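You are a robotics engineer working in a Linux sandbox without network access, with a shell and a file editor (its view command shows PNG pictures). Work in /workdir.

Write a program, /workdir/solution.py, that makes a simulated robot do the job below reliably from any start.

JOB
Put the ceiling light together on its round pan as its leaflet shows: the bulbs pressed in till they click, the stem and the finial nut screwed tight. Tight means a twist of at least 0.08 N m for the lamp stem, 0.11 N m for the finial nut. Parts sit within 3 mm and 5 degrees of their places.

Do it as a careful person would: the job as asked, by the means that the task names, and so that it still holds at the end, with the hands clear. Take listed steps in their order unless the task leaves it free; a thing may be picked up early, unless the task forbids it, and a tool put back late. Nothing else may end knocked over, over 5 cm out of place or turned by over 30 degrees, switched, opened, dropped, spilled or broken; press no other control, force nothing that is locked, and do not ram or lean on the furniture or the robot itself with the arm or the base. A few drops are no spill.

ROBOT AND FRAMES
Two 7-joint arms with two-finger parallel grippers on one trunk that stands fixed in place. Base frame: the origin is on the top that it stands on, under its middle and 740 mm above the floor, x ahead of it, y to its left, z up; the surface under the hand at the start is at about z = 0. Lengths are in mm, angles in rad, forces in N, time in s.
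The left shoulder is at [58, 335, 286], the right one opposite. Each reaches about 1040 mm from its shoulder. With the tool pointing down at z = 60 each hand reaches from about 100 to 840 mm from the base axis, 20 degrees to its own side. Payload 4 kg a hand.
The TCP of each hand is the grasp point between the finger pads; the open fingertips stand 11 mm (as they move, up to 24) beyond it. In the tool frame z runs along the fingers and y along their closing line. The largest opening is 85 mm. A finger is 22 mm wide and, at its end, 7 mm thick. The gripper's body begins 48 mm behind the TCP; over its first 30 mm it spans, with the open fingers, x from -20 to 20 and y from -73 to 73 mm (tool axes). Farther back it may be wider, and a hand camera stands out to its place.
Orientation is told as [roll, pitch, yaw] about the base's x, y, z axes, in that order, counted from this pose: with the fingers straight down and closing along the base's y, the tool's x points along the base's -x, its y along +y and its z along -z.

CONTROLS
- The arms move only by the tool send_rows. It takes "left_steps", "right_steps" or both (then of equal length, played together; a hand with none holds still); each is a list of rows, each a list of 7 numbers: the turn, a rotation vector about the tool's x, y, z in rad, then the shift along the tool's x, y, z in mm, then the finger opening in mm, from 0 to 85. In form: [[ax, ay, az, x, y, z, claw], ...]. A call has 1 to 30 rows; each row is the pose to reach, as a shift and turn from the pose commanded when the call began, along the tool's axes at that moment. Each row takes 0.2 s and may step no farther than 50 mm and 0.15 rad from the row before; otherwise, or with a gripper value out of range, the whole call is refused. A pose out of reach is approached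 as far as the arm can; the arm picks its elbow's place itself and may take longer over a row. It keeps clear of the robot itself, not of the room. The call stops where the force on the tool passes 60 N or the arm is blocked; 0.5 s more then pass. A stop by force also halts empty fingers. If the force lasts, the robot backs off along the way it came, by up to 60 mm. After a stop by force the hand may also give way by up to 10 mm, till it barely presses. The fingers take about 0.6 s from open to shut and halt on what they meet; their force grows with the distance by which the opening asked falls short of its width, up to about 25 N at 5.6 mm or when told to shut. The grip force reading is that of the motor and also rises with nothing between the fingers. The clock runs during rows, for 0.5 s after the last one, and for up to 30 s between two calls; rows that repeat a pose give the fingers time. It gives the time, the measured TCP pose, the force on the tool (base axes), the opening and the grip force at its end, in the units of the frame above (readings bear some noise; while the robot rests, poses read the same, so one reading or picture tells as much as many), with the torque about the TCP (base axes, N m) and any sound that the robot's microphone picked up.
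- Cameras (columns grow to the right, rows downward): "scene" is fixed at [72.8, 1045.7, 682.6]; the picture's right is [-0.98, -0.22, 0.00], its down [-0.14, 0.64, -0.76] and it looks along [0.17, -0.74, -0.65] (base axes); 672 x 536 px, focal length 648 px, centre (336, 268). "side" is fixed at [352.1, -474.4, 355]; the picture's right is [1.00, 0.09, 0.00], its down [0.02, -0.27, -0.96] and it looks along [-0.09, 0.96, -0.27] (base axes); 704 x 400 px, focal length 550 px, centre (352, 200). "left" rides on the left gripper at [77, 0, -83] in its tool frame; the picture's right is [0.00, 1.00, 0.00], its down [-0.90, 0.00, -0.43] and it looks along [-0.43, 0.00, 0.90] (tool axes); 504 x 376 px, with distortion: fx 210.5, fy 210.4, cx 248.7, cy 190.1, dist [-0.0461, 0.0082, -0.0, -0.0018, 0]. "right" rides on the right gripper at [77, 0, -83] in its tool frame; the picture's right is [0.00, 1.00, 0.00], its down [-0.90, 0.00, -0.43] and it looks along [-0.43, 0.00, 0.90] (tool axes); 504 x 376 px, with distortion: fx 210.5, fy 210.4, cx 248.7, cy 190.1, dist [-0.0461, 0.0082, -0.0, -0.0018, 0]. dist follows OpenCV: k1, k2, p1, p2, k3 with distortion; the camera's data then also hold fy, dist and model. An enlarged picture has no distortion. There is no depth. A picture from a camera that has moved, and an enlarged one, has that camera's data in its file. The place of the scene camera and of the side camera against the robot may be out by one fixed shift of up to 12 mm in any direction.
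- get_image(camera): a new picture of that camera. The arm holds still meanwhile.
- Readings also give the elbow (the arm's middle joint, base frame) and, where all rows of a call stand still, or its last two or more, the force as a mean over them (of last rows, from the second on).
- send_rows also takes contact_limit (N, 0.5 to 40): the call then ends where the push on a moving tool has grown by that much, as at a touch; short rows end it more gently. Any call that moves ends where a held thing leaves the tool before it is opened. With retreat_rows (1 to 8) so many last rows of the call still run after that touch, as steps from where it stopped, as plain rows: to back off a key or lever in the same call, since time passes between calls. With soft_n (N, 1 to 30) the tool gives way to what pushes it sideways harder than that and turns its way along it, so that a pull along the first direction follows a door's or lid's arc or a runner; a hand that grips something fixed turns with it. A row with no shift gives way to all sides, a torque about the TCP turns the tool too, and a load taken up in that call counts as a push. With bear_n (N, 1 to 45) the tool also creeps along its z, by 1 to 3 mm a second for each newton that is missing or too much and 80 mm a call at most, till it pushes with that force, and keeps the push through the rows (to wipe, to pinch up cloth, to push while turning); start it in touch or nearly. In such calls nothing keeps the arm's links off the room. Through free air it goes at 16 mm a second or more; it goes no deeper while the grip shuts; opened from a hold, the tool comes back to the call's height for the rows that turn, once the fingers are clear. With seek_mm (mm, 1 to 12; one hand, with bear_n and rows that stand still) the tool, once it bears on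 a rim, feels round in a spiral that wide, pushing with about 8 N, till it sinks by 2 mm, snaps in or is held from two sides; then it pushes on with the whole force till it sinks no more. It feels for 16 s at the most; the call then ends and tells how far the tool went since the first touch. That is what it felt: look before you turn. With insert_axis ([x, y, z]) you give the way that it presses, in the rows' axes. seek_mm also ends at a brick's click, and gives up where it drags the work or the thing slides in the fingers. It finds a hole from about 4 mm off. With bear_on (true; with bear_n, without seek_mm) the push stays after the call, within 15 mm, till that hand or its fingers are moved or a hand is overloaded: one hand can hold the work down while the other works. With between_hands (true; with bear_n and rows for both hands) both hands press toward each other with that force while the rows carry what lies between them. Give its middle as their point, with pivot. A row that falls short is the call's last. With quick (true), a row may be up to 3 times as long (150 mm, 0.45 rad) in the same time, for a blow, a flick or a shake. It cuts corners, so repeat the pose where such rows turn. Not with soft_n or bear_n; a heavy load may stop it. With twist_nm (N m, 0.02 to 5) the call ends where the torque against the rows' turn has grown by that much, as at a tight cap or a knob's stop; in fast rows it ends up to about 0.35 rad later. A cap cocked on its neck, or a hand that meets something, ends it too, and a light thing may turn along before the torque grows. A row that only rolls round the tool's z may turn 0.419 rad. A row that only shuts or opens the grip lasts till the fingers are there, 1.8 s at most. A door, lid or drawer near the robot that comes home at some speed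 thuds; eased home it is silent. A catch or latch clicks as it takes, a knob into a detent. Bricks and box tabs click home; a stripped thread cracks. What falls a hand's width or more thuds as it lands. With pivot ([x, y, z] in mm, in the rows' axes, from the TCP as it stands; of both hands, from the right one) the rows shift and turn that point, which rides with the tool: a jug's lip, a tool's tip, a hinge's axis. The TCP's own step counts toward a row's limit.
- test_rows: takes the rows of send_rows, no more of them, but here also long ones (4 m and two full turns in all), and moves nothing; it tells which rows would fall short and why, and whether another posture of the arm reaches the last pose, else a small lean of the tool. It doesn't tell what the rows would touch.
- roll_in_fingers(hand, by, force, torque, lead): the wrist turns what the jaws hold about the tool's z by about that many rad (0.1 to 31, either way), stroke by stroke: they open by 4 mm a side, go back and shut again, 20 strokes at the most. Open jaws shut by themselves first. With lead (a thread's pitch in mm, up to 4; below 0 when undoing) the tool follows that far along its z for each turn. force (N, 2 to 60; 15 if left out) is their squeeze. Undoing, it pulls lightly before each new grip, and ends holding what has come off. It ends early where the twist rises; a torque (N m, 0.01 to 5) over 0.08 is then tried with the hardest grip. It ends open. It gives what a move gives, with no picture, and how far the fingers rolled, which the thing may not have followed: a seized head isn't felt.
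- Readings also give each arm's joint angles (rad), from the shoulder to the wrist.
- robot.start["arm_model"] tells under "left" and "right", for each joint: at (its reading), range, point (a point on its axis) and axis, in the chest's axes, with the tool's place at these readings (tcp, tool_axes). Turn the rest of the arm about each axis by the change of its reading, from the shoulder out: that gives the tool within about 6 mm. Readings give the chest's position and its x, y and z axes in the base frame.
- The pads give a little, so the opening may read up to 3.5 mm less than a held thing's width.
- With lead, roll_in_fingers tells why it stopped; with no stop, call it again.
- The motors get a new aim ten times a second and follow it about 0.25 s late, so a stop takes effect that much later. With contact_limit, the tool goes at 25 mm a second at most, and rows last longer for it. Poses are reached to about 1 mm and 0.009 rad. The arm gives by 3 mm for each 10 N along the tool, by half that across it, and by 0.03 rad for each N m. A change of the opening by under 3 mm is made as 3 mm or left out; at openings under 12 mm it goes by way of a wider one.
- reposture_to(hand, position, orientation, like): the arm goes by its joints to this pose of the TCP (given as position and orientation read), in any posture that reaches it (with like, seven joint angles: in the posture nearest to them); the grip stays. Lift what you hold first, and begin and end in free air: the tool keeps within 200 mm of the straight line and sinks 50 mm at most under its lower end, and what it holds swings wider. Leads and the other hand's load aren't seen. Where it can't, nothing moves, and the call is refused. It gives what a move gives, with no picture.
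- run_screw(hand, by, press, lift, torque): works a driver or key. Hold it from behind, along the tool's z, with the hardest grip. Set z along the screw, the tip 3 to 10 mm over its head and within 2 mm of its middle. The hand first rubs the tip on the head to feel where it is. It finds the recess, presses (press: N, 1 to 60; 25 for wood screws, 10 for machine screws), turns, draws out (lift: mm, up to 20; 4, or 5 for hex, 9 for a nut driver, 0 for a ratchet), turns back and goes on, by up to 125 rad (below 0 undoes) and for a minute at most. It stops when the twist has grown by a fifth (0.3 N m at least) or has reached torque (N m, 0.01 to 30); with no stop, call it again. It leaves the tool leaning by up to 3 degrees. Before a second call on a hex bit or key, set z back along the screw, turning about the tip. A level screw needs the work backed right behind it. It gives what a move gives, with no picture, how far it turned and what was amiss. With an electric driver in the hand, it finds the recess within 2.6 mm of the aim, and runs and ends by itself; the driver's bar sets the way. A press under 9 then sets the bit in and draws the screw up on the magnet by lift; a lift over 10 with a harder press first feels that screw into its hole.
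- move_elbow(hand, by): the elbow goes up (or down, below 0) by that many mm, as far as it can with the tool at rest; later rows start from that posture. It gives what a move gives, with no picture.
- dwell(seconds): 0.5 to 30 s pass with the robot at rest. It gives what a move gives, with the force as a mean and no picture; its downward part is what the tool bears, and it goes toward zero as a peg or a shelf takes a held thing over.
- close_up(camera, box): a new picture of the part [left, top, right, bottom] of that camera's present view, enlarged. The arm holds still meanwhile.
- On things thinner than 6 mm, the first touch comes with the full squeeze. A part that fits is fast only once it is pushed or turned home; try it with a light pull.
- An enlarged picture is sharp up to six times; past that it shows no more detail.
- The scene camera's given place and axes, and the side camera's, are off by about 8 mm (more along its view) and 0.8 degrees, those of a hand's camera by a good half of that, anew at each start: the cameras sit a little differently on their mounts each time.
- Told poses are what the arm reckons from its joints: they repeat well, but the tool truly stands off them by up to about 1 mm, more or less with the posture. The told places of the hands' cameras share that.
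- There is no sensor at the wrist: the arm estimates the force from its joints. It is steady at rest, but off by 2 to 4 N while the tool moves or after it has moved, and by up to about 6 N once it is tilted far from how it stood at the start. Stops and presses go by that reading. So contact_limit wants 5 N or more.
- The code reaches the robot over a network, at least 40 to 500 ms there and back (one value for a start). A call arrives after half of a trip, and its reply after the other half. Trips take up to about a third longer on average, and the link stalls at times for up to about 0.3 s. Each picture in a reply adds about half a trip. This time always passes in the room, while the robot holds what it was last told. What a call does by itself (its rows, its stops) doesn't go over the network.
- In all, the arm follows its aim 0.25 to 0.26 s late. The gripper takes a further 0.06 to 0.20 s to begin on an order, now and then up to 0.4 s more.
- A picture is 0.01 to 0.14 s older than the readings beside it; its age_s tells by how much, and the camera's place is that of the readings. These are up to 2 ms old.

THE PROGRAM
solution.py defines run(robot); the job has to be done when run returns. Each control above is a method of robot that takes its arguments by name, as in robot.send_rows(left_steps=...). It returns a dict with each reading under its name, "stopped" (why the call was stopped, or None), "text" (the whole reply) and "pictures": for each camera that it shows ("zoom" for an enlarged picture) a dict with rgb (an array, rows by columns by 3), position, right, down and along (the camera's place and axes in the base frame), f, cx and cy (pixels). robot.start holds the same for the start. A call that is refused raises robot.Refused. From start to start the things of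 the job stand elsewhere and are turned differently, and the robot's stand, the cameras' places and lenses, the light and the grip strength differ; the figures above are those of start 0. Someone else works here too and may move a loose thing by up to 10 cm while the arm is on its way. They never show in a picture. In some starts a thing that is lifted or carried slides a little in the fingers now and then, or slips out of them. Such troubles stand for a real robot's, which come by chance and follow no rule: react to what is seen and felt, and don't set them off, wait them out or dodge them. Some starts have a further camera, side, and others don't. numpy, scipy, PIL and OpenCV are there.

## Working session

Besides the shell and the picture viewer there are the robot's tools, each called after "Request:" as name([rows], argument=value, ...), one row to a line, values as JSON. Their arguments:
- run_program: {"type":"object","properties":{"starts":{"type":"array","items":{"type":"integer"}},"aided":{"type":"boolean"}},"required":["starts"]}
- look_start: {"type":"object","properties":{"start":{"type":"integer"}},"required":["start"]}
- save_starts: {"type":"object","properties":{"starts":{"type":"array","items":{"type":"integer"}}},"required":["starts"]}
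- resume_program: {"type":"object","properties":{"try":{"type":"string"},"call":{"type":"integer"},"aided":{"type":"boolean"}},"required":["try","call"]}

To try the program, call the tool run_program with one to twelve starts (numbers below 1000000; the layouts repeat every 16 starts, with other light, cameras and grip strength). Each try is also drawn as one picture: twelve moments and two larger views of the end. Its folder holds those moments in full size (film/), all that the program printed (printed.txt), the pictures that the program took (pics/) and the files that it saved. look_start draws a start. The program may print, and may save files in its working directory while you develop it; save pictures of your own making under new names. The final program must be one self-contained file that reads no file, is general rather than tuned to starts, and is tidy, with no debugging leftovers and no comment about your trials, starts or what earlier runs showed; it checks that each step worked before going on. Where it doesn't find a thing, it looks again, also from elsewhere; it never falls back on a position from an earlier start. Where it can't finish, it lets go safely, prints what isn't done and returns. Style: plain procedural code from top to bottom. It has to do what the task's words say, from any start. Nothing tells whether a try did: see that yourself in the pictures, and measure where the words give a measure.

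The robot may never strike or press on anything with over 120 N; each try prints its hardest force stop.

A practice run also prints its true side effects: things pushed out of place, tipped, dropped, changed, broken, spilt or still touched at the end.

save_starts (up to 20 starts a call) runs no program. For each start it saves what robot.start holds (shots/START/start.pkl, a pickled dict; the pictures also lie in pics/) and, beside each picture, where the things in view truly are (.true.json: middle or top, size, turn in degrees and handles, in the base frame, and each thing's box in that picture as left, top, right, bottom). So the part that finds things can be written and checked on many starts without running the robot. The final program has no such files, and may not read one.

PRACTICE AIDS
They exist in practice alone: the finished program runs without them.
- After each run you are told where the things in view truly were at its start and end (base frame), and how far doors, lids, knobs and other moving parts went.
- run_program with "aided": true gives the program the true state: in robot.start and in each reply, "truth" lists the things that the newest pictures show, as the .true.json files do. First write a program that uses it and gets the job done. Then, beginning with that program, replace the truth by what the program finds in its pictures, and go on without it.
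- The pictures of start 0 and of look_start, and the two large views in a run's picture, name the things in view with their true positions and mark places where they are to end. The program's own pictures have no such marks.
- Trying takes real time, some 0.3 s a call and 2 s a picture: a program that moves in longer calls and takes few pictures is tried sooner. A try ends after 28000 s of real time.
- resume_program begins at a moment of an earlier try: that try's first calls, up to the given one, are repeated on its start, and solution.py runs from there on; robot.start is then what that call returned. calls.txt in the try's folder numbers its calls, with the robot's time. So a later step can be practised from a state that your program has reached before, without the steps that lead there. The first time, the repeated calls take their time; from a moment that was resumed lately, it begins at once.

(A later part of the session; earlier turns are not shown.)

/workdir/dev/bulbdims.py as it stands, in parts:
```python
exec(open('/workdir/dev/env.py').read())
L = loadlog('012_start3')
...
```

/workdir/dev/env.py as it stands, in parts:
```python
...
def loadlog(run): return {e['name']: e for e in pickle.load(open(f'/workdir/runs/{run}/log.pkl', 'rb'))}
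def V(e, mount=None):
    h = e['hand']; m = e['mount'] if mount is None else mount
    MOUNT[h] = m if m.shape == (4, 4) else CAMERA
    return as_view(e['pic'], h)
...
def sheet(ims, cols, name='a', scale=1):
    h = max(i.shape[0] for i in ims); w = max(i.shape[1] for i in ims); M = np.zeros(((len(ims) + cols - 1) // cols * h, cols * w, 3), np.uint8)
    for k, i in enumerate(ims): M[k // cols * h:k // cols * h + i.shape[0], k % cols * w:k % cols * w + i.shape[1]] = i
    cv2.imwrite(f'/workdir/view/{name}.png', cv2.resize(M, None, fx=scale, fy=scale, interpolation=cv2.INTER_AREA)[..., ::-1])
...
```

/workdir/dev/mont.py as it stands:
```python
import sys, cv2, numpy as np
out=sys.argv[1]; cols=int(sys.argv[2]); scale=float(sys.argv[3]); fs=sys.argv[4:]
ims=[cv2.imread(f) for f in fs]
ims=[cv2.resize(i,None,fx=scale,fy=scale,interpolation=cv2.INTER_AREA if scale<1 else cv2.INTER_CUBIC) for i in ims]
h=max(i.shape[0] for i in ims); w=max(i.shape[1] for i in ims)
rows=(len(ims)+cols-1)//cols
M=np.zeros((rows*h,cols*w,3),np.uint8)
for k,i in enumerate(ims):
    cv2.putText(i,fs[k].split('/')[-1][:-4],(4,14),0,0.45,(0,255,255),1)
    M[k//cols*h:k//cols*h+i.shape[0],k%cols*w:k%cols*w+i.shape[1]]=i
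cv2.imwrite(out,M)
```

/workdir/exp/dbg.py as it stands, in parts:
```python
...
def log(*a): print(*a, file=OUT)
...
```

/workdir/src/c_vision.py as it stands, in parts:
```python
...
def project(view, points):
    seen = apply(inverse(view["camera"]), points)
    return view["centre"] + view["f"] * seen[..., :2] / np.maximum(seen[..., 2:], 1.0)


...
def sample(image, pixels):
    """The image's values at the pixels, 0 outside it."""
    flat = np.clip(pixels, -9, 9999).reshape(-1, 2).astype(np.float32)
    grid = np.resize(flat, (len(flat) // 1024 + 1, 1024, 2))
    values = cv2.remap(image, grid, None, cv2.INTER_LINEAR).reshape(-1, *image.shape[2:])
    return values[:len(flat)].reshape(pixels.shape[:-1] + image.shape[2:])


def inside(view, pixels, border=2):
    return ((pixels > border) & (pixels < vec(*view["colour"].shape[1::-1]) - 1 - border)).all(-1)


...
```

```bash
cd /workdir
cut -c1-210 runs/020_start19/log.txt | grep -v True | sed -e 's/ w 8.* q / q /' | head -30; grep -B1 unwind runs/020_start*/log.txt | sed -e 's/ w 8.* q / q /' | cut -c1-220
```

```text
   11.5 play l [300.0, 620.3, 330.0] [0.003, 0.0, -2.341] q [-1.1, 0.2, -0.3, 1.6, 0.0, 1.4, 0.0] el 699  
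   21.8 play r [299.0, -619.5, 329.7] [-0.003, 0.0, 2.344] q [-0.6, 0.2, 0.4, 1.6, -0.1, 1.4, 0.2] el 701  
   25.9 play l [440.5, 200.2, 260.4] [-0.004, 0.55, 3.138] q [-1.3, -0.2, -1.6, 2.2, 0.1, 0.5, -0.4] el 700  
   31.1 unwind l [439.5, 200.0, 260.2] [0.002, 0.548, 3.14] q [0.0, 0.0, -0.5, 2.2, 0.5, 0.5, -0.9] el 707  
   37.4 play l [300.0, 620.2, 329.6] [0.002, -0.003, -2.342] q [-0.4, 0.2, 0.6, 1.6, -0.1, 1.4, 0.2] el 700  
   41.4 play r [439.8, -199.0, 259.9] [-0.003, 0.552, 3.14] q [-0.0, 0.0, -0.6, 2.2, 0.6, 0.5, -1.0] el 706  
   47.8 play r [299.0, -620.2, 329.6] [-0.003, -0.002, 2.342] q [-0.5, 0.2, 0.5, 1.6, -0.1, 1.4, 0.2] el 699  
   50.8 play l [260.2, 680.5, 299.9] [0.005, -0.002, -3.138] q [-0.7, 0.3, 0.5, 1.6, -0.1, 1.3, 1.2] el 692  
   54.2 play l [259.4, 449.6, 299.5] [-0.005, -0.002, 3.141] q [-0.3, -0.2, 0.2, 2.0, 0.0, 1.3, 0.5] el 701  
   58.1 play l [259.9, 225.2, 299.7] [0.002, 0.0, -3.14] q [0.1, -0.2, -0.3, 2.0, -0.1, 1.3, -0.4] el 698  
   61.6 play l [259.4, -0.1, 300.2] [-0.003, 0.0, -3.14] q [0.5, 0.3, -0.7, 1.6, 0.2, 1.3, -1.2] el 693  
   65.0 play l [480.0, 0.2, 299.2] [0.0, -0.003, -3.14] q [0.4, 0.6, -0.6, 1.1, 0.3, 1.5, -0.9] el 631  
   68.4 play l [479.5, 225.0, 300.0] [0.002, 0.003, 3.136] q [-0.2, 0.4, -0.6, 1.5, 0.2, 1.3, -0.4] el 680  
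   71.8 play l [479.9, 450.4, 300.0] [-0.002, -0.002, -3.14] q [-0.6, 0.4, -0.5, 1.5, 0.2, 1.3, 0.1] el 679  
   75.5 play l [480.0, 680.2, 299.7] [-0.002, -0.002, -3.14] q [-0.9, 0.6, -0.4, 1.1, 0.2, 1.5, 0.5] el 628  
   78.9 play l [299.3, 619.7, 330.6] [0.0, 0.002, -2.337] q [-1.1, 0.2, -0.2, 1.6, 0.0, 1.4, 0.0] el 700  
   81.8 play r [258.9, -679.9, 299.4] [-0.004, 0.002, 3.138] q [-0.7, 0.2, 0.4, 1.6, -0.1, 1.3, 1.2] el 693  
   85.3 play r [259.0, -449.6, 299.8] [0.006, 0.0, 3.14] q [-0.4, -0.2, 0.1, 2.0, 0.0, 1.3, 0.5] el 701  
   89.1 play r [259.6, -224.3, 299.9] [0.002, 0.0, 3.14] q [0.0, -0.2, -0.4, 2.0, -0.1, 1.3, -0.4] el 699  
   92.7 play r [480.2, -224.9, 300.1] [-0.004, 0.002, -3.142] q [0.0, 0.3, -0.3, 1.5, 0.1, 1.3, -0.3] el 684  
   96.1 play r [479.5, -450.0, 299.8] [-0.005, 0.003, 3.142] q [-0.5, 0.3, -0.2, 1.5, 0.1, 1.3, 0.2] el 684  
   99.6 play r [478.6, -680.1, 299.9] [-0.002, 0.0, 3.138] q [-0.8, 0.6, -0.1, 1.1, 0.1, 1.5, 0.6] el 635  
   103.0 play r [299.2, -619.7, 329.8] [-0.002, 0.0, 2.339] q [-0.8, 0.2, 0.1, 1.6, -0.0, 1.4, 0.1] el 701  
runs/020_start19/log.txt-   25.9 play l [440.5, 200.2, 260.4] [-0.004, 0.55, 3.138] q [-1.3, -0.2, -1.6, 2.2, 0.1, 0.5, -0.4] el 700  
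runs/020_start19/log.txt:   31.1 unwind l [439.5, 200.0, 260.2] [0.002, 0.548, 3.14] q [0.0, 0.0, -0.5, 2.2, 0.5, 0.5, -0.9] el 707  
--
runs/020_start22/log.txt-   26.8 play l [440.1, 200.1, 260.0] [0.002, 0.55, -3.14] q [-0.7, 0.1, -1.3, 2.2, 0.7, 0.6, -1.1] el 706  
runs/020_start22/log.txt:   30.7 unwind l [439.9, 199.6, 260.6] [-0.002, 0.55, -3.142] q [-0.2, 0.0, -0.7, 2.2, 0.6, 0.5, -1.0] el 707  
--
runs/020_start22/log.txt-   41.8 play r [440.0, -200.1, 260.3] [0.002, 0.548, -3.137] q [-1.3, -0.1, -1.6, 2.2, 0.1, 0.5, -0.5] el 701  
runs/020_start22/log.txt:   47.0 unwind r [439.6, -199.7, 260.5] [0.002, 0.55, 3.14] q [-0.2, 0.0, -0.7, 2.2, 0.6, 0.5, -1.0] el 707  
--
runs/020_start28/log.txt-   26.2 play l [439.9, 199.4, 259.7] [0.002, 0.552, -3.14] q [-1.3, -0.3, -1.4, 2.2, -0.4, 0.5, 0.0] el 681  
runs/020_start28/log.txt:   31.3 unwind l [440.1, 200.3, 259.7] [0.007, 0.549, -3.135] q [0.2, 0.0, -0.3, 2.2, 0.5, 0.5, -0.9] el 707  
--
runs/020_start29/log.txt-   24.9 play l [440.0, 200.1, 260.1] [-0.002, 0.551, -3.142] q [-0.7, 0.1, -1.3, 2.2, 0.7, 0.6, -1.1] el 706  
runs/020_start29/log.txt:   28.5 unwind l [440.1, 200.0, 259.9] [0.001, 0.55, -3.14] q [-0.1, 0.0, -0.7, 2.2, 0.6, 0.5, -1.0] el 707  
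--
runs/020_start30/log.txt-   18.5 play l [440.1, 200.2, 259.7] [0.0, 0.55, -3.138] q [-1.3, -0.1, -1.7, 2.2, 0.2, 0.5, -0.6] el 703  
runs/020_start30/log.txt:   23.5 unwind l [439.4, 200.0, 259.8] [0.006, 0.552, -3.138] q [-0.3, 0.0, -0.8, 2.2, 0.6, 0.5, -1.0] el 707  
--
runs/020_start31/log.txt-   19.1 play l [439.8, 199.8, 260.2] [0.0, 0.55, 3.138] q [-0.7, 0.1, -1.3, 2.2, 0.7, 0.6, -1.1] el 706  
runs/020_start31/log.txt:   23.0 unwind l [440.2, 200.6, 259.9] [0.002, 0.551, 3.14] q [0.1, 0.0, -0.4, 2.2, 0.6, 0.5, -0.9] el 706  
```

```bash
cd /workdir && cat >> dev/env.py <<'E'
SURVEY = {n % 16: f'019_start{n}' for n in (16, 17, 18, 20, 21, 23)}
SURVEY.update({n % 16: f'020_start{n}' for n in (19, 22, 24, 25, 26, 27, 28, 29, 30, 31)})
def survey_of(n): return [V(e) for k, e in loadlog(SURVEY[n]).items() if k[0] == 's']
E
cat > dev/plan1.py <<'E'
exec(open('/workdir/dev/env.py').read())
import warnings; warnings.simplefilter('ignore')
xs = np.arange(760, -20, -2.); ys = np.arange(960, -620, -2.)
G = np.stack(np.meshgrid(xs, ys, [8.], indexing='ij'), -1)[:, :, 0]
ims = []
for n in map(int, sys.argv[1:]):
    st = []
    for v in survey_of(n):
        px = project(v, G); c = sample(v['colour'], px); c[~inside(v, px)] = np.nan; st.append(c)
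    im = np.nan_to_num(np.nanmedian(st, 0)).astype(np.uint8); im = np.ascontiguousarray(im); cv2.putText(im, str(n), (5, 20), 0, .7, (255, 0, 0), 2); ims.append(im)
sheet(ims, 2)
E
python3 dev/plan1.py 0 1 2 3 4 5 6 7
```

```text
(no output)
```

View /workdir/view/a.png

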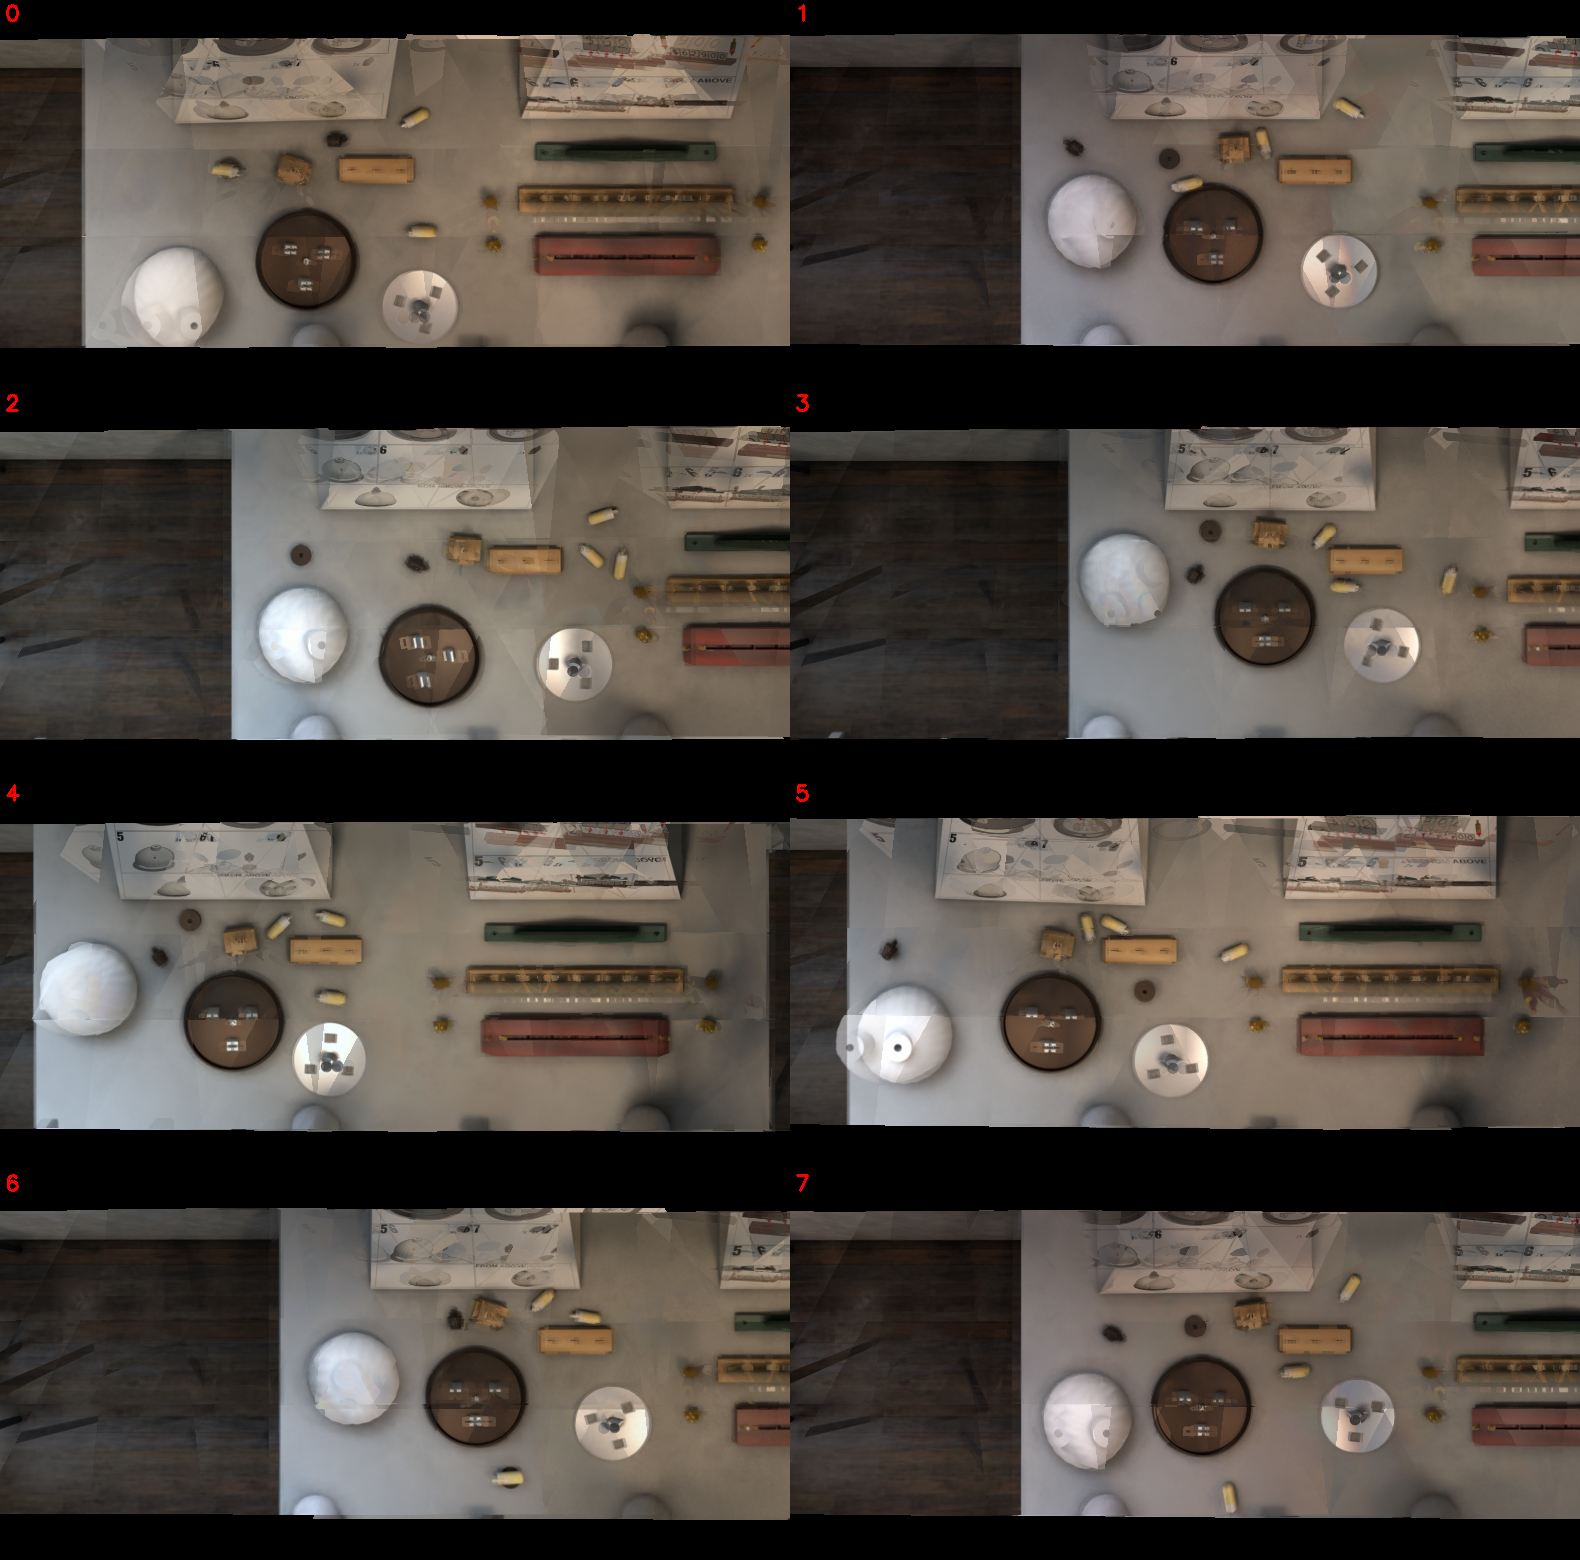

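```bash
cd /workdir && for f in e6 e7 e8 e9; do echo "## $f"; cat exp/$f.py; done
```

```text
## e6
def run(robot):
    begin(robot); T = things(robot); MOUNT.update(M3)
    park(robot, 'right'); h = 'left'
    pan = upright(T['lamp pan'][0]); refl = upright(T['reflector'][0])
    dyaw = wrap(heading(pan[:3, 0]) - heading(refl[:3, 0])); side = -1.1 - dyaw / 2
    go(robot, h, pointing_down(pan[:3, 3] + 110 * EZ, side + dyaw))
    pan, v = refit(robot, h, 'pan', pan_outline, pan, (0, 0, 29), 120, (2, 2, 2), (0.002, 0.002, 0.03))
    go(robot, h, pointing_down(refl[:3, 3] + 110 * EZ, side), 150)
    refl, v = refit(robot, h, 'refl', reflector_outline, refl, (0, 0, 10), 170, (2, 2, 2), (0.002, 0.002, 0.03))
    set_claw(robot, h, 50)
    g = pointing_down(refl[:3, 3] + 34 * EZ, side)
    move(robot, h, g); log(set_claw(robot, h, 0))
    move(robot, h, shifted(g, 70 * EZ))
    held = AIM[h] @ inverse(g) @ refl
    held, v = refit(robot, h, 'held', reflector_outline, held, (0, 0, 10), 170, (2, 2, 2), (0.02, 0.02, 0.03))
    rel = inverse(v['tool']) @ held; log('rel', P(rel), 'was', P(inverse(g) @ refl))
    go(robot, h, shifted(pan, 45 * EZ) @ inverse(rel), 110)
    held, v = refit(robot, h, 'held2', reflector_outline, AIM[h] @ rel, (0, 0, 10), 170, (2, 2, 2), (0.02, 0.02, 0.03))
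    fix = shifted(pan, 33 * EZ) @ inverse(held); log('fix', P(fix))
    move(robot, h, fix @ AIM[h])
    draw('above', look(robot, h, pan[:3, 3] + 30 * EZ, 130))
    play(robot, h, [shifted(AIM[h], -35 * EZ)], contact_limit=8)
    log('reflector at', P(told(h) @ rel))
    draw('down', look(robot, h, pan[:3, 3] + 10 * EZ, 170))
    set_claw(robot, h, 40); move(robot, h, shifted(AIM[h], 70 * EZ)); set_claw(robot, h, 85)
    held, v = refit(robot, h, 'after', reflector_outline, AIM[h] @ frame(70 * EZ) @ rel, (0, 0, 10), 170, (2, 2, 2), (0.02, 0.02, 0.03))
    pan, v = refit(robot, h, 'pan2', pan_outline, pan, (0, 0, 29), 120, (2, 2, 2), (0.002, 0.002, 0.03))
    go(robot, 'left', pointing_down(vec(480, 200, 190), 1.57, 0.0))
    for k, (side, w) in enumerate([(1.57, 85), (1.57, 50), (1.57, 28), (1.57, 0), (0, 28)]):
        if k == 0:
            eye = vec(330, -130, 260); tgt = vec(330, 250, 260)
            along = unit(tgt - eye); down = -EZ; camera = frame(eye, np.array([np.cross(down, along), down, along]).T)
            go(robot, 'right', camera @ inverse(CAMERA))
        go(robot, 'left', pointing_down(vec(330, 250, 200), side - 3.14 * (side > 1), 0.0), 200)
        set_claw(robot, 'left', w)
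        keep(f'grip{k}', look(robot, 'right', vec(330, 250, 270), 220))
    done()
## e7
def run(robot):
    begin(robot); T = things(robot); MOUNT.update(M3)
    pan = frame(vec(304.9, 10.1, -0.5), turn(EZ * np.radians(-89.92)))
    park(robot, 'left'); g, t = 'right', 'left'
    b = T['light bulb'][2]; top = np.radians(b['yaw'] - 90); log(b)
    bulb = lying(vec(*b['centre'][:2], 10.5), top) @ frame(-30.5 * EZ)
    side = top + np.pi
    def grasp(bulb): return pointing_down(apply(bulb, 21 * EZ) * vec(1, 1, 0) + (tip_of(21) + 1.5) * EZ, heading(-bulb[:3, 2]))
    go(robot, g, backed(grasp(bulb), 70), 150)
    bulb, v = refit(robot, g, 'lying', bulb_outline, bulb, (0, 0, 30), 80, (2, 0.3, 2), (0.003, 0.05, 0), (14, 8, 5, 3, 2))
    set_claw(robot, g, 30)
    G = grasp(bulb); move(robot, g, backed(G, 20)); play(robot, g, [G], contact_limit=6)
    log(set_claw(robot, g, 0)); rel = inverse(AIM[g]) @ bulb
    move(robot, g, backed(AIM[g], 70))
    held, v = refit(robot, g, 'held', bulb_outline, AIM[g] @ rel, (0, 0, 25), 70, (0.5, 2, 2), (0.05, 0.01, 0))
    log('rel', P(rel)); rel = inverse(v['tool']) @ held; log('rel', P(rel))
    draw('blade', look(robot, g, apply(held, 5 * EZ), 25))
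    G = pointing_down(vec(380, 0, 210), -np.pi / 2, np.pi / 4); go(robot, g, G, 200)
    held = AIM[g] @ rel
    zt = -held[:3, 2]; yt = AIM[g][:3, 1] * -1; xt = np.cross(yt, zt)
    if xt[2] < 0: xt, yt = -xt, -yt
    take = frame(apply(held, (34 + tip_of(21)) * EZ), np.array([xt, yt, zt]).T); log('ease', ease(t, take), ease(g, G))
    go(robot, t, backed(take, 70), 200); set_claw(robot, t, 36)
    seen, v = refit(robot, t, 'meet', bulb_outline, held, (0, 0, 40), 70, (2, 2, 2), (0.01, 0.01, 0))
    log('cross', P(inverse(held) @ seen))
    take = seen @ inverse(held) @ take
    move(robot, t, backed(take, 30)); draw('near', look(robot, t, apply(held, 40 * EZ), 100))
    play(robot, t, [take], contact_limit=6)
    draw('at', look(robot, t, apply(held, 40 * EZ), 100))
    log(set_claw(robot, t, 0), force(g), force(t)); trel = inverse(AIM[t]) @ seen
    set_claw(robot, g, 45); move(robot, g, backed(AIM[g], 60))
    own, v = refit(robot, t, 'own', bulb_outline, AIM[t] @ trel, (0, 0, 30), 60, (2, 1, 2), (0.01, 0.03, 0))
    log('trel', P(trel)); trel = inverse(v['tool']) @ own; log('trel', P(trel))
    oth, v = refit(robot, g, 'oth', bulb_outline, own, (0, 0, 15), 50, (2, 2, 2), (0.01, 0.03, 0))
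    log('cross', P(inverse(own) @ oth))
    for k in range(3):
        move(robot, t, AIM[t] @ frame(np.zeros(3), turn(EZ * 0.5)))
        draw(f'blade{k}', look(robot, g, apply(own, 8 * EZ), 30))
    done()
## e8
def run(robot):
    begin(robot); MOUNT.update(M3); g, t = 'right', 'left'; CLAW[g] = 45
    pan = frame(vec(304.9, 10.1, -0.5), turn(EZ * np.radians(-89.92)))
    own = frame(vec(380.49, -4.86, 185.47), turn(np.radians([-0.45, 70.81, 165.45])))
    oth, v = refit(robot, g, 'oth', bulb_outline, own, (0, 0, 15), 50, (2, 2, 2), (0.03, 0.03, 0.1), rolls=np.arange(0, 3.1, 0.1), ext=6)
    log('trel by giver', P(inverse(told(t)) @ oth))
    own, v = refit(robot, t, 'own', bulb_outline, oth, (0, 0, 35), 50, (2, 2, 2), (0.005, 0.005, 0), ext=4)
    trel = inverse(v['tool']) @ own; log('trel', P(trel))
    move(robot, t, backed(AIM[t], 40)); park(robot, g)
    seat = pan @ frame(SOCKETS[0] + SOCKET_TOP * EZ)
    seat = max([seat, rolled(seat, np.pi)], key=lambda s: ease(t, s @ inverse(trel)))
    go(robot, t, shifted(seat, 30 * EZ) @ inverse(trel), 160)
    pan2, v = refit(robot, t, 'pan', pan_outline, pan, (0, 0, 29), 120, (2, 2, 2), (0.002, 0.002, 0.03))
    seat = pan2 @ inverse(pan) @ seat
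    own, v = refit(robot, t, 'own2', bulb_outline, told(t) @ trel, (0, 0, 35), 50, (2, 2, 2), (0.005, 0.005, 0), ext=2)
    trel = inverse(v['tool']) @ own; log('trel', P(trel))
    move(robot, t, shifted(seat, 3 * EZ) @ inverse(own) @ AIM[t])
    v = draw('above', look(robot, t, seat[:3, 3], 60)); log('off', P(inverse(seat) @ v['tool'] @ trel))
    log(play(robot, t, [AIM[t]] * 3, bear_n=20, seek_mm=3)); log(NOW['text'])
    v = draw('in', look(robot, t, seat[:3, 3], 60)); log('off', P(inverse(seat) @ v['tool'] @ trel))
    own, v = refit(robot, t, 'own3', bulb_outline, told(t) @ trel, (0, 0, 35), 50, (2, 2, 2), (0.005, 0.005, 0), ext=2)
    log('off', P(inverse(seat) @ own))
    set_claw(robot, t, 32); move(robot, t, backed(AIM[t], 60))
    own, v = refit(robot, t, 'own4', bulb_outline, own, (0, 0, 35), 80, (2, 2, 2), (0.005, 0.005, 0), ext=2)
    log('off', P(inverse(seat) @ own))
    done()
## e9
def run(robot):
    begin(robot); MOUNT.update(M3); g, t = 'right', 'left'; CLAW[g] = 45
    pan = frame(vec(305.27, 10.27, -0.73), turn(EZ * np.radians(-89.92)))
    seat = pan @ frame(SOCKETS[0] + SOCKET_TOP * EZ)
    trel = frame(vec(-1.77, -0.07, 62.52), turn(np.radians([179.97, 2.48, 0.96])))
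    def state(name):
        v = look(robot, t, seat[:3, 3] + 25 * EZ, 50); own, share = fit_part([v], bulb_outline, v['tool'] @ trel, (2, 2, 2), (.01, .01, 0)); draw(name, v, bulb_outline(own, v))
        log(name, 'tool', P(inverse(seat) @ v['tool'] @ trel), 'seen', P(inverse(seat) @ own), share)
    state('s0')
    play(robot, t, [shifted(AIM[t], -17 * EZ)], contact_limit=6); state('s1')
    for n in (10, 14, 18, 22, 26, 30):
        play(robot, t, [AIM[t]] * 6, bear_n=n); state(f's{n}')
    log(NOW['text'])
    play(robot, t, [shifted(AIM[t], 3 * EZ)] * 2); state('pull')
    set_claw(robot, t, 32); move(robot, t, backed(AIM[t], 60))
    own, v = refit(robot, t, 'own4', bulb_outline, shifted(seat, -10.8 * EZ), (0, 0, 35), 80, (2, 2, 2), (0.005, 0.005, 0), ext=2)
    log('off', P(inverse(seat) @ own))
    done()
```

```bash
cd /workdir && for f in e10 e11 e12 e13; do echo "## $f"; cat exp/$f.py; done; cat dev/bulbdims.py | head -40
```

```text
## e10
def run(robot):
    begin(robot); MOUNT.update(M3); T = things(robot); h, o = 'left', 'right'; CLAW[h] = 32; CLAW[o] = 45
    pan = frame(vec(305.2, 9.5, -0.5), turn(EZ * np.radians(-89.92)))
    stem = upright(T['lamp stem'][0], 6)
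    go(robot, h, pointing_down(stem[:3, 3] + 165 * EZ, -2.0), 180)
    draw('stem', look(robot, h, stem[:3, 3] + 80 * EZ, 90))
    set_claw(robot, h, 40)
    G = pointing_down(vec(*stem[:2, 3], 88), -2.0); play(robot, h, [G], contact_limit=6)
    log(set_claw(robot, h, 0)); move(robot, h, backed(AIM[h], 50)); rel = inverse(G) @ stem
    draw('held', look(robot, h, apply(AIM[h], 20 * EZ), 110))
    H = pointing_down(vec(380, 30, 260), np.pi / 2, np.pi / 4); H = rolled(H, np.pi); log(ease(h, H)); go(robot, h, H, 200)
    p = apply(H, 25 * EZ)
    E = pointing_down(p, np.pi / 2, -np.pi / 4); E = backed(E, 110) @ frame(vec(-50, 0, 0)); log(ease(o, E))
    set_claw(robot, o, 85); go(robot, o, E)
    draw('side', look(robot, o, p, 150)); draw('foot', look(robot, o, apply(H, 65 * EZ), 50)); draw('mid', look(robot, o, apply(H, 25 * EZ), 50)); draw('top', look(robot, o, apply(H, -25 * EZ), 50))
    park(robot, o)
    go(robot, h, pointing_down(pan[:3, 3] + (82 + 56) * EZ, -0.9), 190)
    draw('over', look(robot, h, pan[:3, 3] + 50 * EZ, 70))
    play(robot, h, [shifted(AIM[h], -50 * EZ)], contact_limit=6)
    draw('down', look(robot, h, pan[:3, 3] + 50 * EZ, 130))
    for k in range(3):
        take_readings(robot.roll_in_fingers(hand=h, by=12.0, force=20, torque=0.15, lead=1.5)); show('roll', h, NOW); AIM[h] = told(h)
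        pan2, v = refit(robot, h, f'pan{k}', pan_outline, pan, (0, 0, 29), 120, (2, 2, 2), (0.002, 0.002, 0.2), rolls=np.arange(-1, 1, 0.03), ext=2)
        log(json.dumps(robot.get_image(camera='scene')['truth'])[:0])
    log(NOW['text'])
    done()
import json
## e11
def run(robot):
    begin(robot); MOUNT.update(M3); h, o = 'left', 'right'; CLAW[h] = 33
    def state(tag):
        T = things(robot); log('      ', tag, 'pan', T['lamp pan'][0]['yaw'], 'stem', T['lamp stem'][0]['yaw'], T['lamp stem'][0]['centre'])
    state('0'); set_claw(robot, h, 0)
    for k in range(8):
        p = rolled(AIM[h], 0.03); play(robot, h, [p, p, p]); state('free')
    for k in range(4):
        p = rolled(AIM[h], -0.03); play(robot, h, [p, p, p]); state('back')
    play(robot, h, [AIM[h]] * 6, bear_n=14)
    for k in range(14):
        p = rolled(AIM[h], 0.03); play(robot, h, [p, p, p]); state('pressed')
    for k in range(14):
        p = rolled(AIM[h], -0.03); play(robot, h, [p, p, p]); state('pressed back')
    done()
## e12
def run(robot):
    begin(robot); MOUNT.update(M3); T = things(robot); h, o = 'left', 'right'; CLAW[h] = 34
    pan = frame(vec(305.37, 10.15, -0.5), turn(EZ * np.radians(-92.45)))
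    move(robot, h, backed(AIM[h], 70)); set_claw(robot, h, 85)
    go(robot, h, pointing_down(pan[:3, 3] + 170 * EZ, -0.9), 170)
    draw('tip', look(robot, h, pan[:3, 3] + 138 * EZ, 30)); draw('tipw', look(robot, h, pan[:3, 3] + 70 * EZ, 150))
    dome = upright(T['dome shade'][0])
    go(robot, h, pointing_down(dome[:3, 3] + 180 * EZ, -0.9), 180)
    dome, v = refit(robot, h, 'dome', dome_outline, dome, (0, 0, 118), 60, (2, 2, 2), (0.002, 0.002, 0), ext=3)
    draw('domew', look(robot, h, dome[:3, 3] + 60 * EZ, 220))
    G = pointing_down(apply(dome, 123 * EZ), -0.9); set_claw(robot, h, 55); play(robot, h, [G], contact_limit=6)
    log(set_claw(robot, h, 0)); rel = inverse(G) @ dome; move(robot, h, backed(AIM[h], 160))
    held, v = refit(robot, h, 'dheld', dome_outline, AIM[h] @ rel, (0, 0, 118), 60, (2, 2, 2), (0.002, 0.002, 0), ext=3)
    log('rel', P(rel)); rel = inverse(v['tool']) @ held; log('rel', P(rel))
    draw('dheldw', look(robot, h, held[:3, 3] + 60 * EZ, 220))
    seat = frame(pan[:3, 3], held[:3, :3])
    go(robot, h, shifted(seat, 160 * EZ) @ inverse(rel), 280)
    move(robot, h, shifted(seat, 55 * EZ) @ inverse(rel)); draw('d55', look(robot, h, held[:3, 3] * 0 + pan[:3, 3] + 100 * EZ, 220))
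    play(robot, h, [shifted(seat, 0 * EZ) @ inverse(rel)], contact_limit=6); log('dome at', P(told(h) @ rel))
    draw('ddown', look(robot, h, pan[:3, 3] + 125 * EZ, 60))
    set_claw(robot, h, 55); move(robot, h, backed(AIM[h], 50))
    dome, v = refit(robot, h, 'don', dome_outline, shifted(seat, 8 * EZ), (0, 0, 118), 60, (2, 2, 3), (0.002, 0.002, 0), ext=3)
    # ring
    ring = upright(T['trim ring'][0]); side = -2.2
    go(robot, h, pointing_down(ring[:3, 3] + 90 * EZ, side), 180)
    ring, v = refit(robot, h, 'ring', ring_outline, ring, (0, 0, 7), 60, (2, 2, 2), (0.002, 0.002, 0), ext=3)
    set_claw(robot, h, 52)
    G = pointing_down(ring[:3, 3] * vec(1, 1, 0) + (tip_of(42) + 1) * EZ, side); move(robot, h, backed(G, 15)); play(robot, h, [G], contact_limit=6)
    log(set_claw(robot, h, 0)); rel = inverse(G) @ ring; move(robot, h, backed(AIM[h], 50))
    held, v = refit(robot, h, 'rheld', ring_outline, AIM[h] @ rel, (0, 0, 7), 60, (2, 2, 2), (0.05, 0.05, 0), ext=3)
    log('rel', P(rel)); rel = inverse(v['tool']) @ held; log('rel', P(rel))
    seat = frame(pan[:3, 3], turn(EZ * (heading(held[:3, 0]) + 1.3)))
    go(robot, h, shifted(seat, 158 * EZ) @ inverse(rel), 185); draw('r158', look(robot, h, pan[:3, 3] + 145 * EZ, 60))
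    move(robot, h, shifted(seat, 143 * EZ) @ inverse(rel)); draw('r143', look(robot, h, pan[:3, 3] + 145 * EZ, 60))
    play(robot, h, [shifted(seat, 120 * EZ) @ inverse(rel)], contact_limit=6); log('ring at', P(told(h) @ rel))
    set_claw(robot, h, 55); move(robot, h, backed(AIM[h], 40))
    ring, v = refit(robot, h, 'ron', ring_outline, shifted(seat, 126 * EZ), (0, 0, 7), 60, (2, 2, 3), (0.002, 0.002, 0), ext=3)
    done()
## e13
def run(robot):
    begin(robot); MOUNT.update(M3); T = things(robot); g, t = 'left', 'right'; CLAW[g] = 55
    pan = frame(vec(305.1, 10.4, -0.5), turn(EZ * np.radians(-92.45)))
    b = T['finial nut'][0]; top = np.radians(b['yaw'] - 90); log(b)
    fin = lying(vec(*b['centre'][:2], 12.5), top) @ frame(-19.7 * EZ)
    def grasp(fin): return pointing_down(apply(fin, -2 * EZ) * vec(1, 1, 0) + (tip_of(23) + 2.5) * EZ, heading(fin[:3, 2]))
    log(ease(g, grasp(fin)), ease(g, rolled(grasp(fin), np.pi)))
    go(robot, g, backed(grasp(fin), 70), 190)
    fin, v = refit(robot, g, 'lying', finial_outline, fin, (0, 0, 20), 60, (2, 0.3, 2), (0.02, 0.05, 0), ext=4)
    set_claw(robot, g, 34)
    G = grasp(fin); move(robot, g, backed(G, 20)); play(robot, g, [G], contact_limit=6)
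    log(set_claw(robot, g, 0)); rel = inverse(AIM[g]) @ fin
    move(robot, g, backed(AIM[g], 70))
    held, v = refit(robot, g, 'held', finial_outline, AIM[g] @ rel, (0, 0, 20), 50, (0.5, 2, 2), (0.03, 0.01, 0), ext=2)
    log('rel', P(rel)); log('rel', P(inverse(v['tool']) @ held))
    G = pointing_down(vec(380, 0, 240), -np.pi / 2, -np.pi / 4); go(robot, g, G, 230)
    held = AIM[g] @ rel
    zt = -held[:3, 2]; yt = AIM[g][:3, 1] * -1; xt = np.cross(yt, zt)
    if xt[2] < 0: xt, yt = -xt, -yt
    take = frame(apply(held, (11.5 + tip_of(25)) * EZ), np.array([xt, yt, zt]).T); log('ease', ease(t, take), ease(g, G))
    go(robot, t, backed(take, 70), 230); set_claw(robot, t, 40)
    seen, v = refit(robot, t, 'meet', finial_outline, held, (0, 0, 20), 50, (2, 2, 2), (0.005, 0.005, 0), ext=3)
    log('cross', P(inverse(held) @ seen))
    move(robot, t, backed(take, 30)); draw('near', look(robot, t, apply(held, 20 * EZ), 70))
    play(robot, t, [take], contact_limit=6)
    draw('at', look(robot, t, apply(held, 20 * EZ), 70)); draw('atg', look(robot, g, apply(held, 20 * EZ), 70))
    log(set_claw(robot, t, 0), force(g), force(t)); trel = inverse(AIM[t]) @ held
    set_claw(robot, g, 45); move(robot, g, backed(AIM[g], 60))
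    own, v = refit(robot, t, 'own', finial_outline, AIM[t] @ trel, (0, 0, 20), 50, (2, 1, 2), (0.01, 0.03, 0), ext=3)
    log('trel', P(trel)); log('trel', P(inverse(v['tool']) @ own))
    move(robot, g, AIM[g] @ frame(vec(-120, 0, 0)))
    oth, v = refit(robot, g, 'oth', finial_outline, own, (0, 0, 15), 50, (2, 2, 2), (0.01, 0.03, 0), ext=4)
    log('cross', P(inverse(own) @ oth))
    park(robot, g)
    go(robot, t, pointing_down(pan[:3, 3] + (160 + 35.5) * EZ, 0.7), 230); draw('over', look(robot, t, pan[:3, 3] + 145 * EZ, 60))
    play(robot, t, [shifted(AIM[t], -35 * EZ)], contact_limit=6); draw('down', look(robot, t, pan[:3, 3] + 145 * EZ, 60))
    for k in range(3):
        take_readings(robot.roll_in_fingers(hand=t, by=12.0, force=20, torque=0.18, lead=1.5)); show('roll', t, NOW); AIM[t] = told(t)
        draw(f'r{k}', look(robot, t, pan[:3, 3] + 145 * EZ, 60)); T = things(robot); log(T.get('finial nut'), T.get('lamp pan'))
    done()
exec(open('/workdir/dev/env.py').read())
L = loadlog('012_start3')
def blade(d, pose, view):
    W, Tk, Lb, Lc, Wt, Tt = d
    eye = apply(inverse(pose), view['camera'][:3, 3])
    q = np.array([[1, 1], [-1, 1], [-1, -1], [1, -1]]) / 2
    rings = np.array([np.column_stack([q * s, np.full(4, z)]) for s, z in (((Wt, Tt), 0), ((W, Tk), Lc), ((W, Tk), Lb))])
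    out = []
    def front(j, k):
        if j < 0: return eye[2] < 0
        a, b, c = rings[j, k % 4], rings[j, (k + 1) % 4], rings[j + 1, k % 4]
        return np.cross(b - a, c - a) @ (eye - a) > 0
    for k in range(4):
        for j in range(2):
            l = line(rings[j, k], rings[j + 1, k], 3 + 2 * j); l[:, 3:] *= front(j, k) or front(j, k - 1); out.append(l)
        l = line(rings[0, k], rings[0, (k + 1) % 4], 7 - 5 * (k % 2)); l[:, 3:] *= front(0, k) or front(-1, k); out.append(l)
        l = line(rings[2, k], rings[2, (k + 1) % 4], 5 - 3 * (k % 2)); l[:, 3:] *= front(1, k); out.append(l)
    return placed(pose, np.vstack(out))
def model(d, pose, view):
    Rb, Lw, Rg, Rg2, Ls, Lt = d[6:]; Lb = d[2]
    a = np.linspace(0, 1.5, 12)
    prof = [(Lb, Rb), (Lw, Rb), (Lw + .1, Rg)] + list(zip(Ls + (Lt - Ls) * np.sin(a), Rg2 * np.cos(a)))
    eye = apply(inverse(pose), view['camera'][:3, 3])
    heights, radii = np.array(prof, float).T
    h = np.concatenate([np.linspace(Lb + 1, Lw - 1, 7), np.linspace(Lw + 1, Ls - 1, 9), Ls + (Lt - Ls) * np.sin(np.linspace(.1, 1.3, 10))])
    r = np.interp(h, heights, radii); slope = (np.interp(h + .3, heights, radii) - np.interp(h - .3, heights, radii)) / .6
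    c = (r - slope * (h - eye[2])) / norm(eye[:2]); half = np.arccos(np.clip(c, -1, 1)); ok = np.tile(abs(c) < 1, 2)
    a, h, r, slope = np.append(heading(eye) + half, heading(eye) - half), *(np.tile(v, 2) for v in (h, r, slope))
    points = np.column_stack([r * np.cos(a), r * np.sin(a), h])
    along = unit(np.cross(np.column_stack([np.cos(a), np.sin(a), -slope]), points - eye)) * ok[:, None]
    far = arc(Rb, Lb, pose, view, False); far[:, 3:] *= eye[2] < Lb
    parts = [placed(pose, np.hstack([points, along])), arc(Rb, Lb, pose, view), far, arc(Rg, Lw, pose, view)]
    b = blade(d[:6], pose, view); b[:, 3:] *= eye[2] < Lb
    return np.vstack(parts + [b])
d0 = vec(13.8, 4.7, 11.5, 4, 11.5, 2.5, 10.4, 26.5, 10.4, 10.4, 51, 61)
R = lambda r: turn(np.radians(r))
init = dict(lying=([364.46, -182.32, 10.59], [4.22, 125.31, 125.32]), held=([364.66, -180.86, 79.25], [4.08, 123.88, 126.78]), meet=([380.76, -3.92, 187.6], [-0.11, 72.94, 164.42]), own=([380.55, -3.41, 187.69], [-0.45, 70.81, 165.45]), oth=([380.55, -3.41, 187.69], [-0.45, 70.81, 165.45]))
init['blade'] = init['held']
for k in range(3): init[f'blade{k}'] = init['oth']
names = list(init); views = [V(L[n]) for n in names]; poses = []
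```

```bash
cd /workdir && python3 dev/mont.py view/a.png 3 1 runs/015_start3/{stem,held,side,foot,mid,top}.png runs/018_start3/{lying,held,meet,at,own,over}.png
```

```text
(no output)
```

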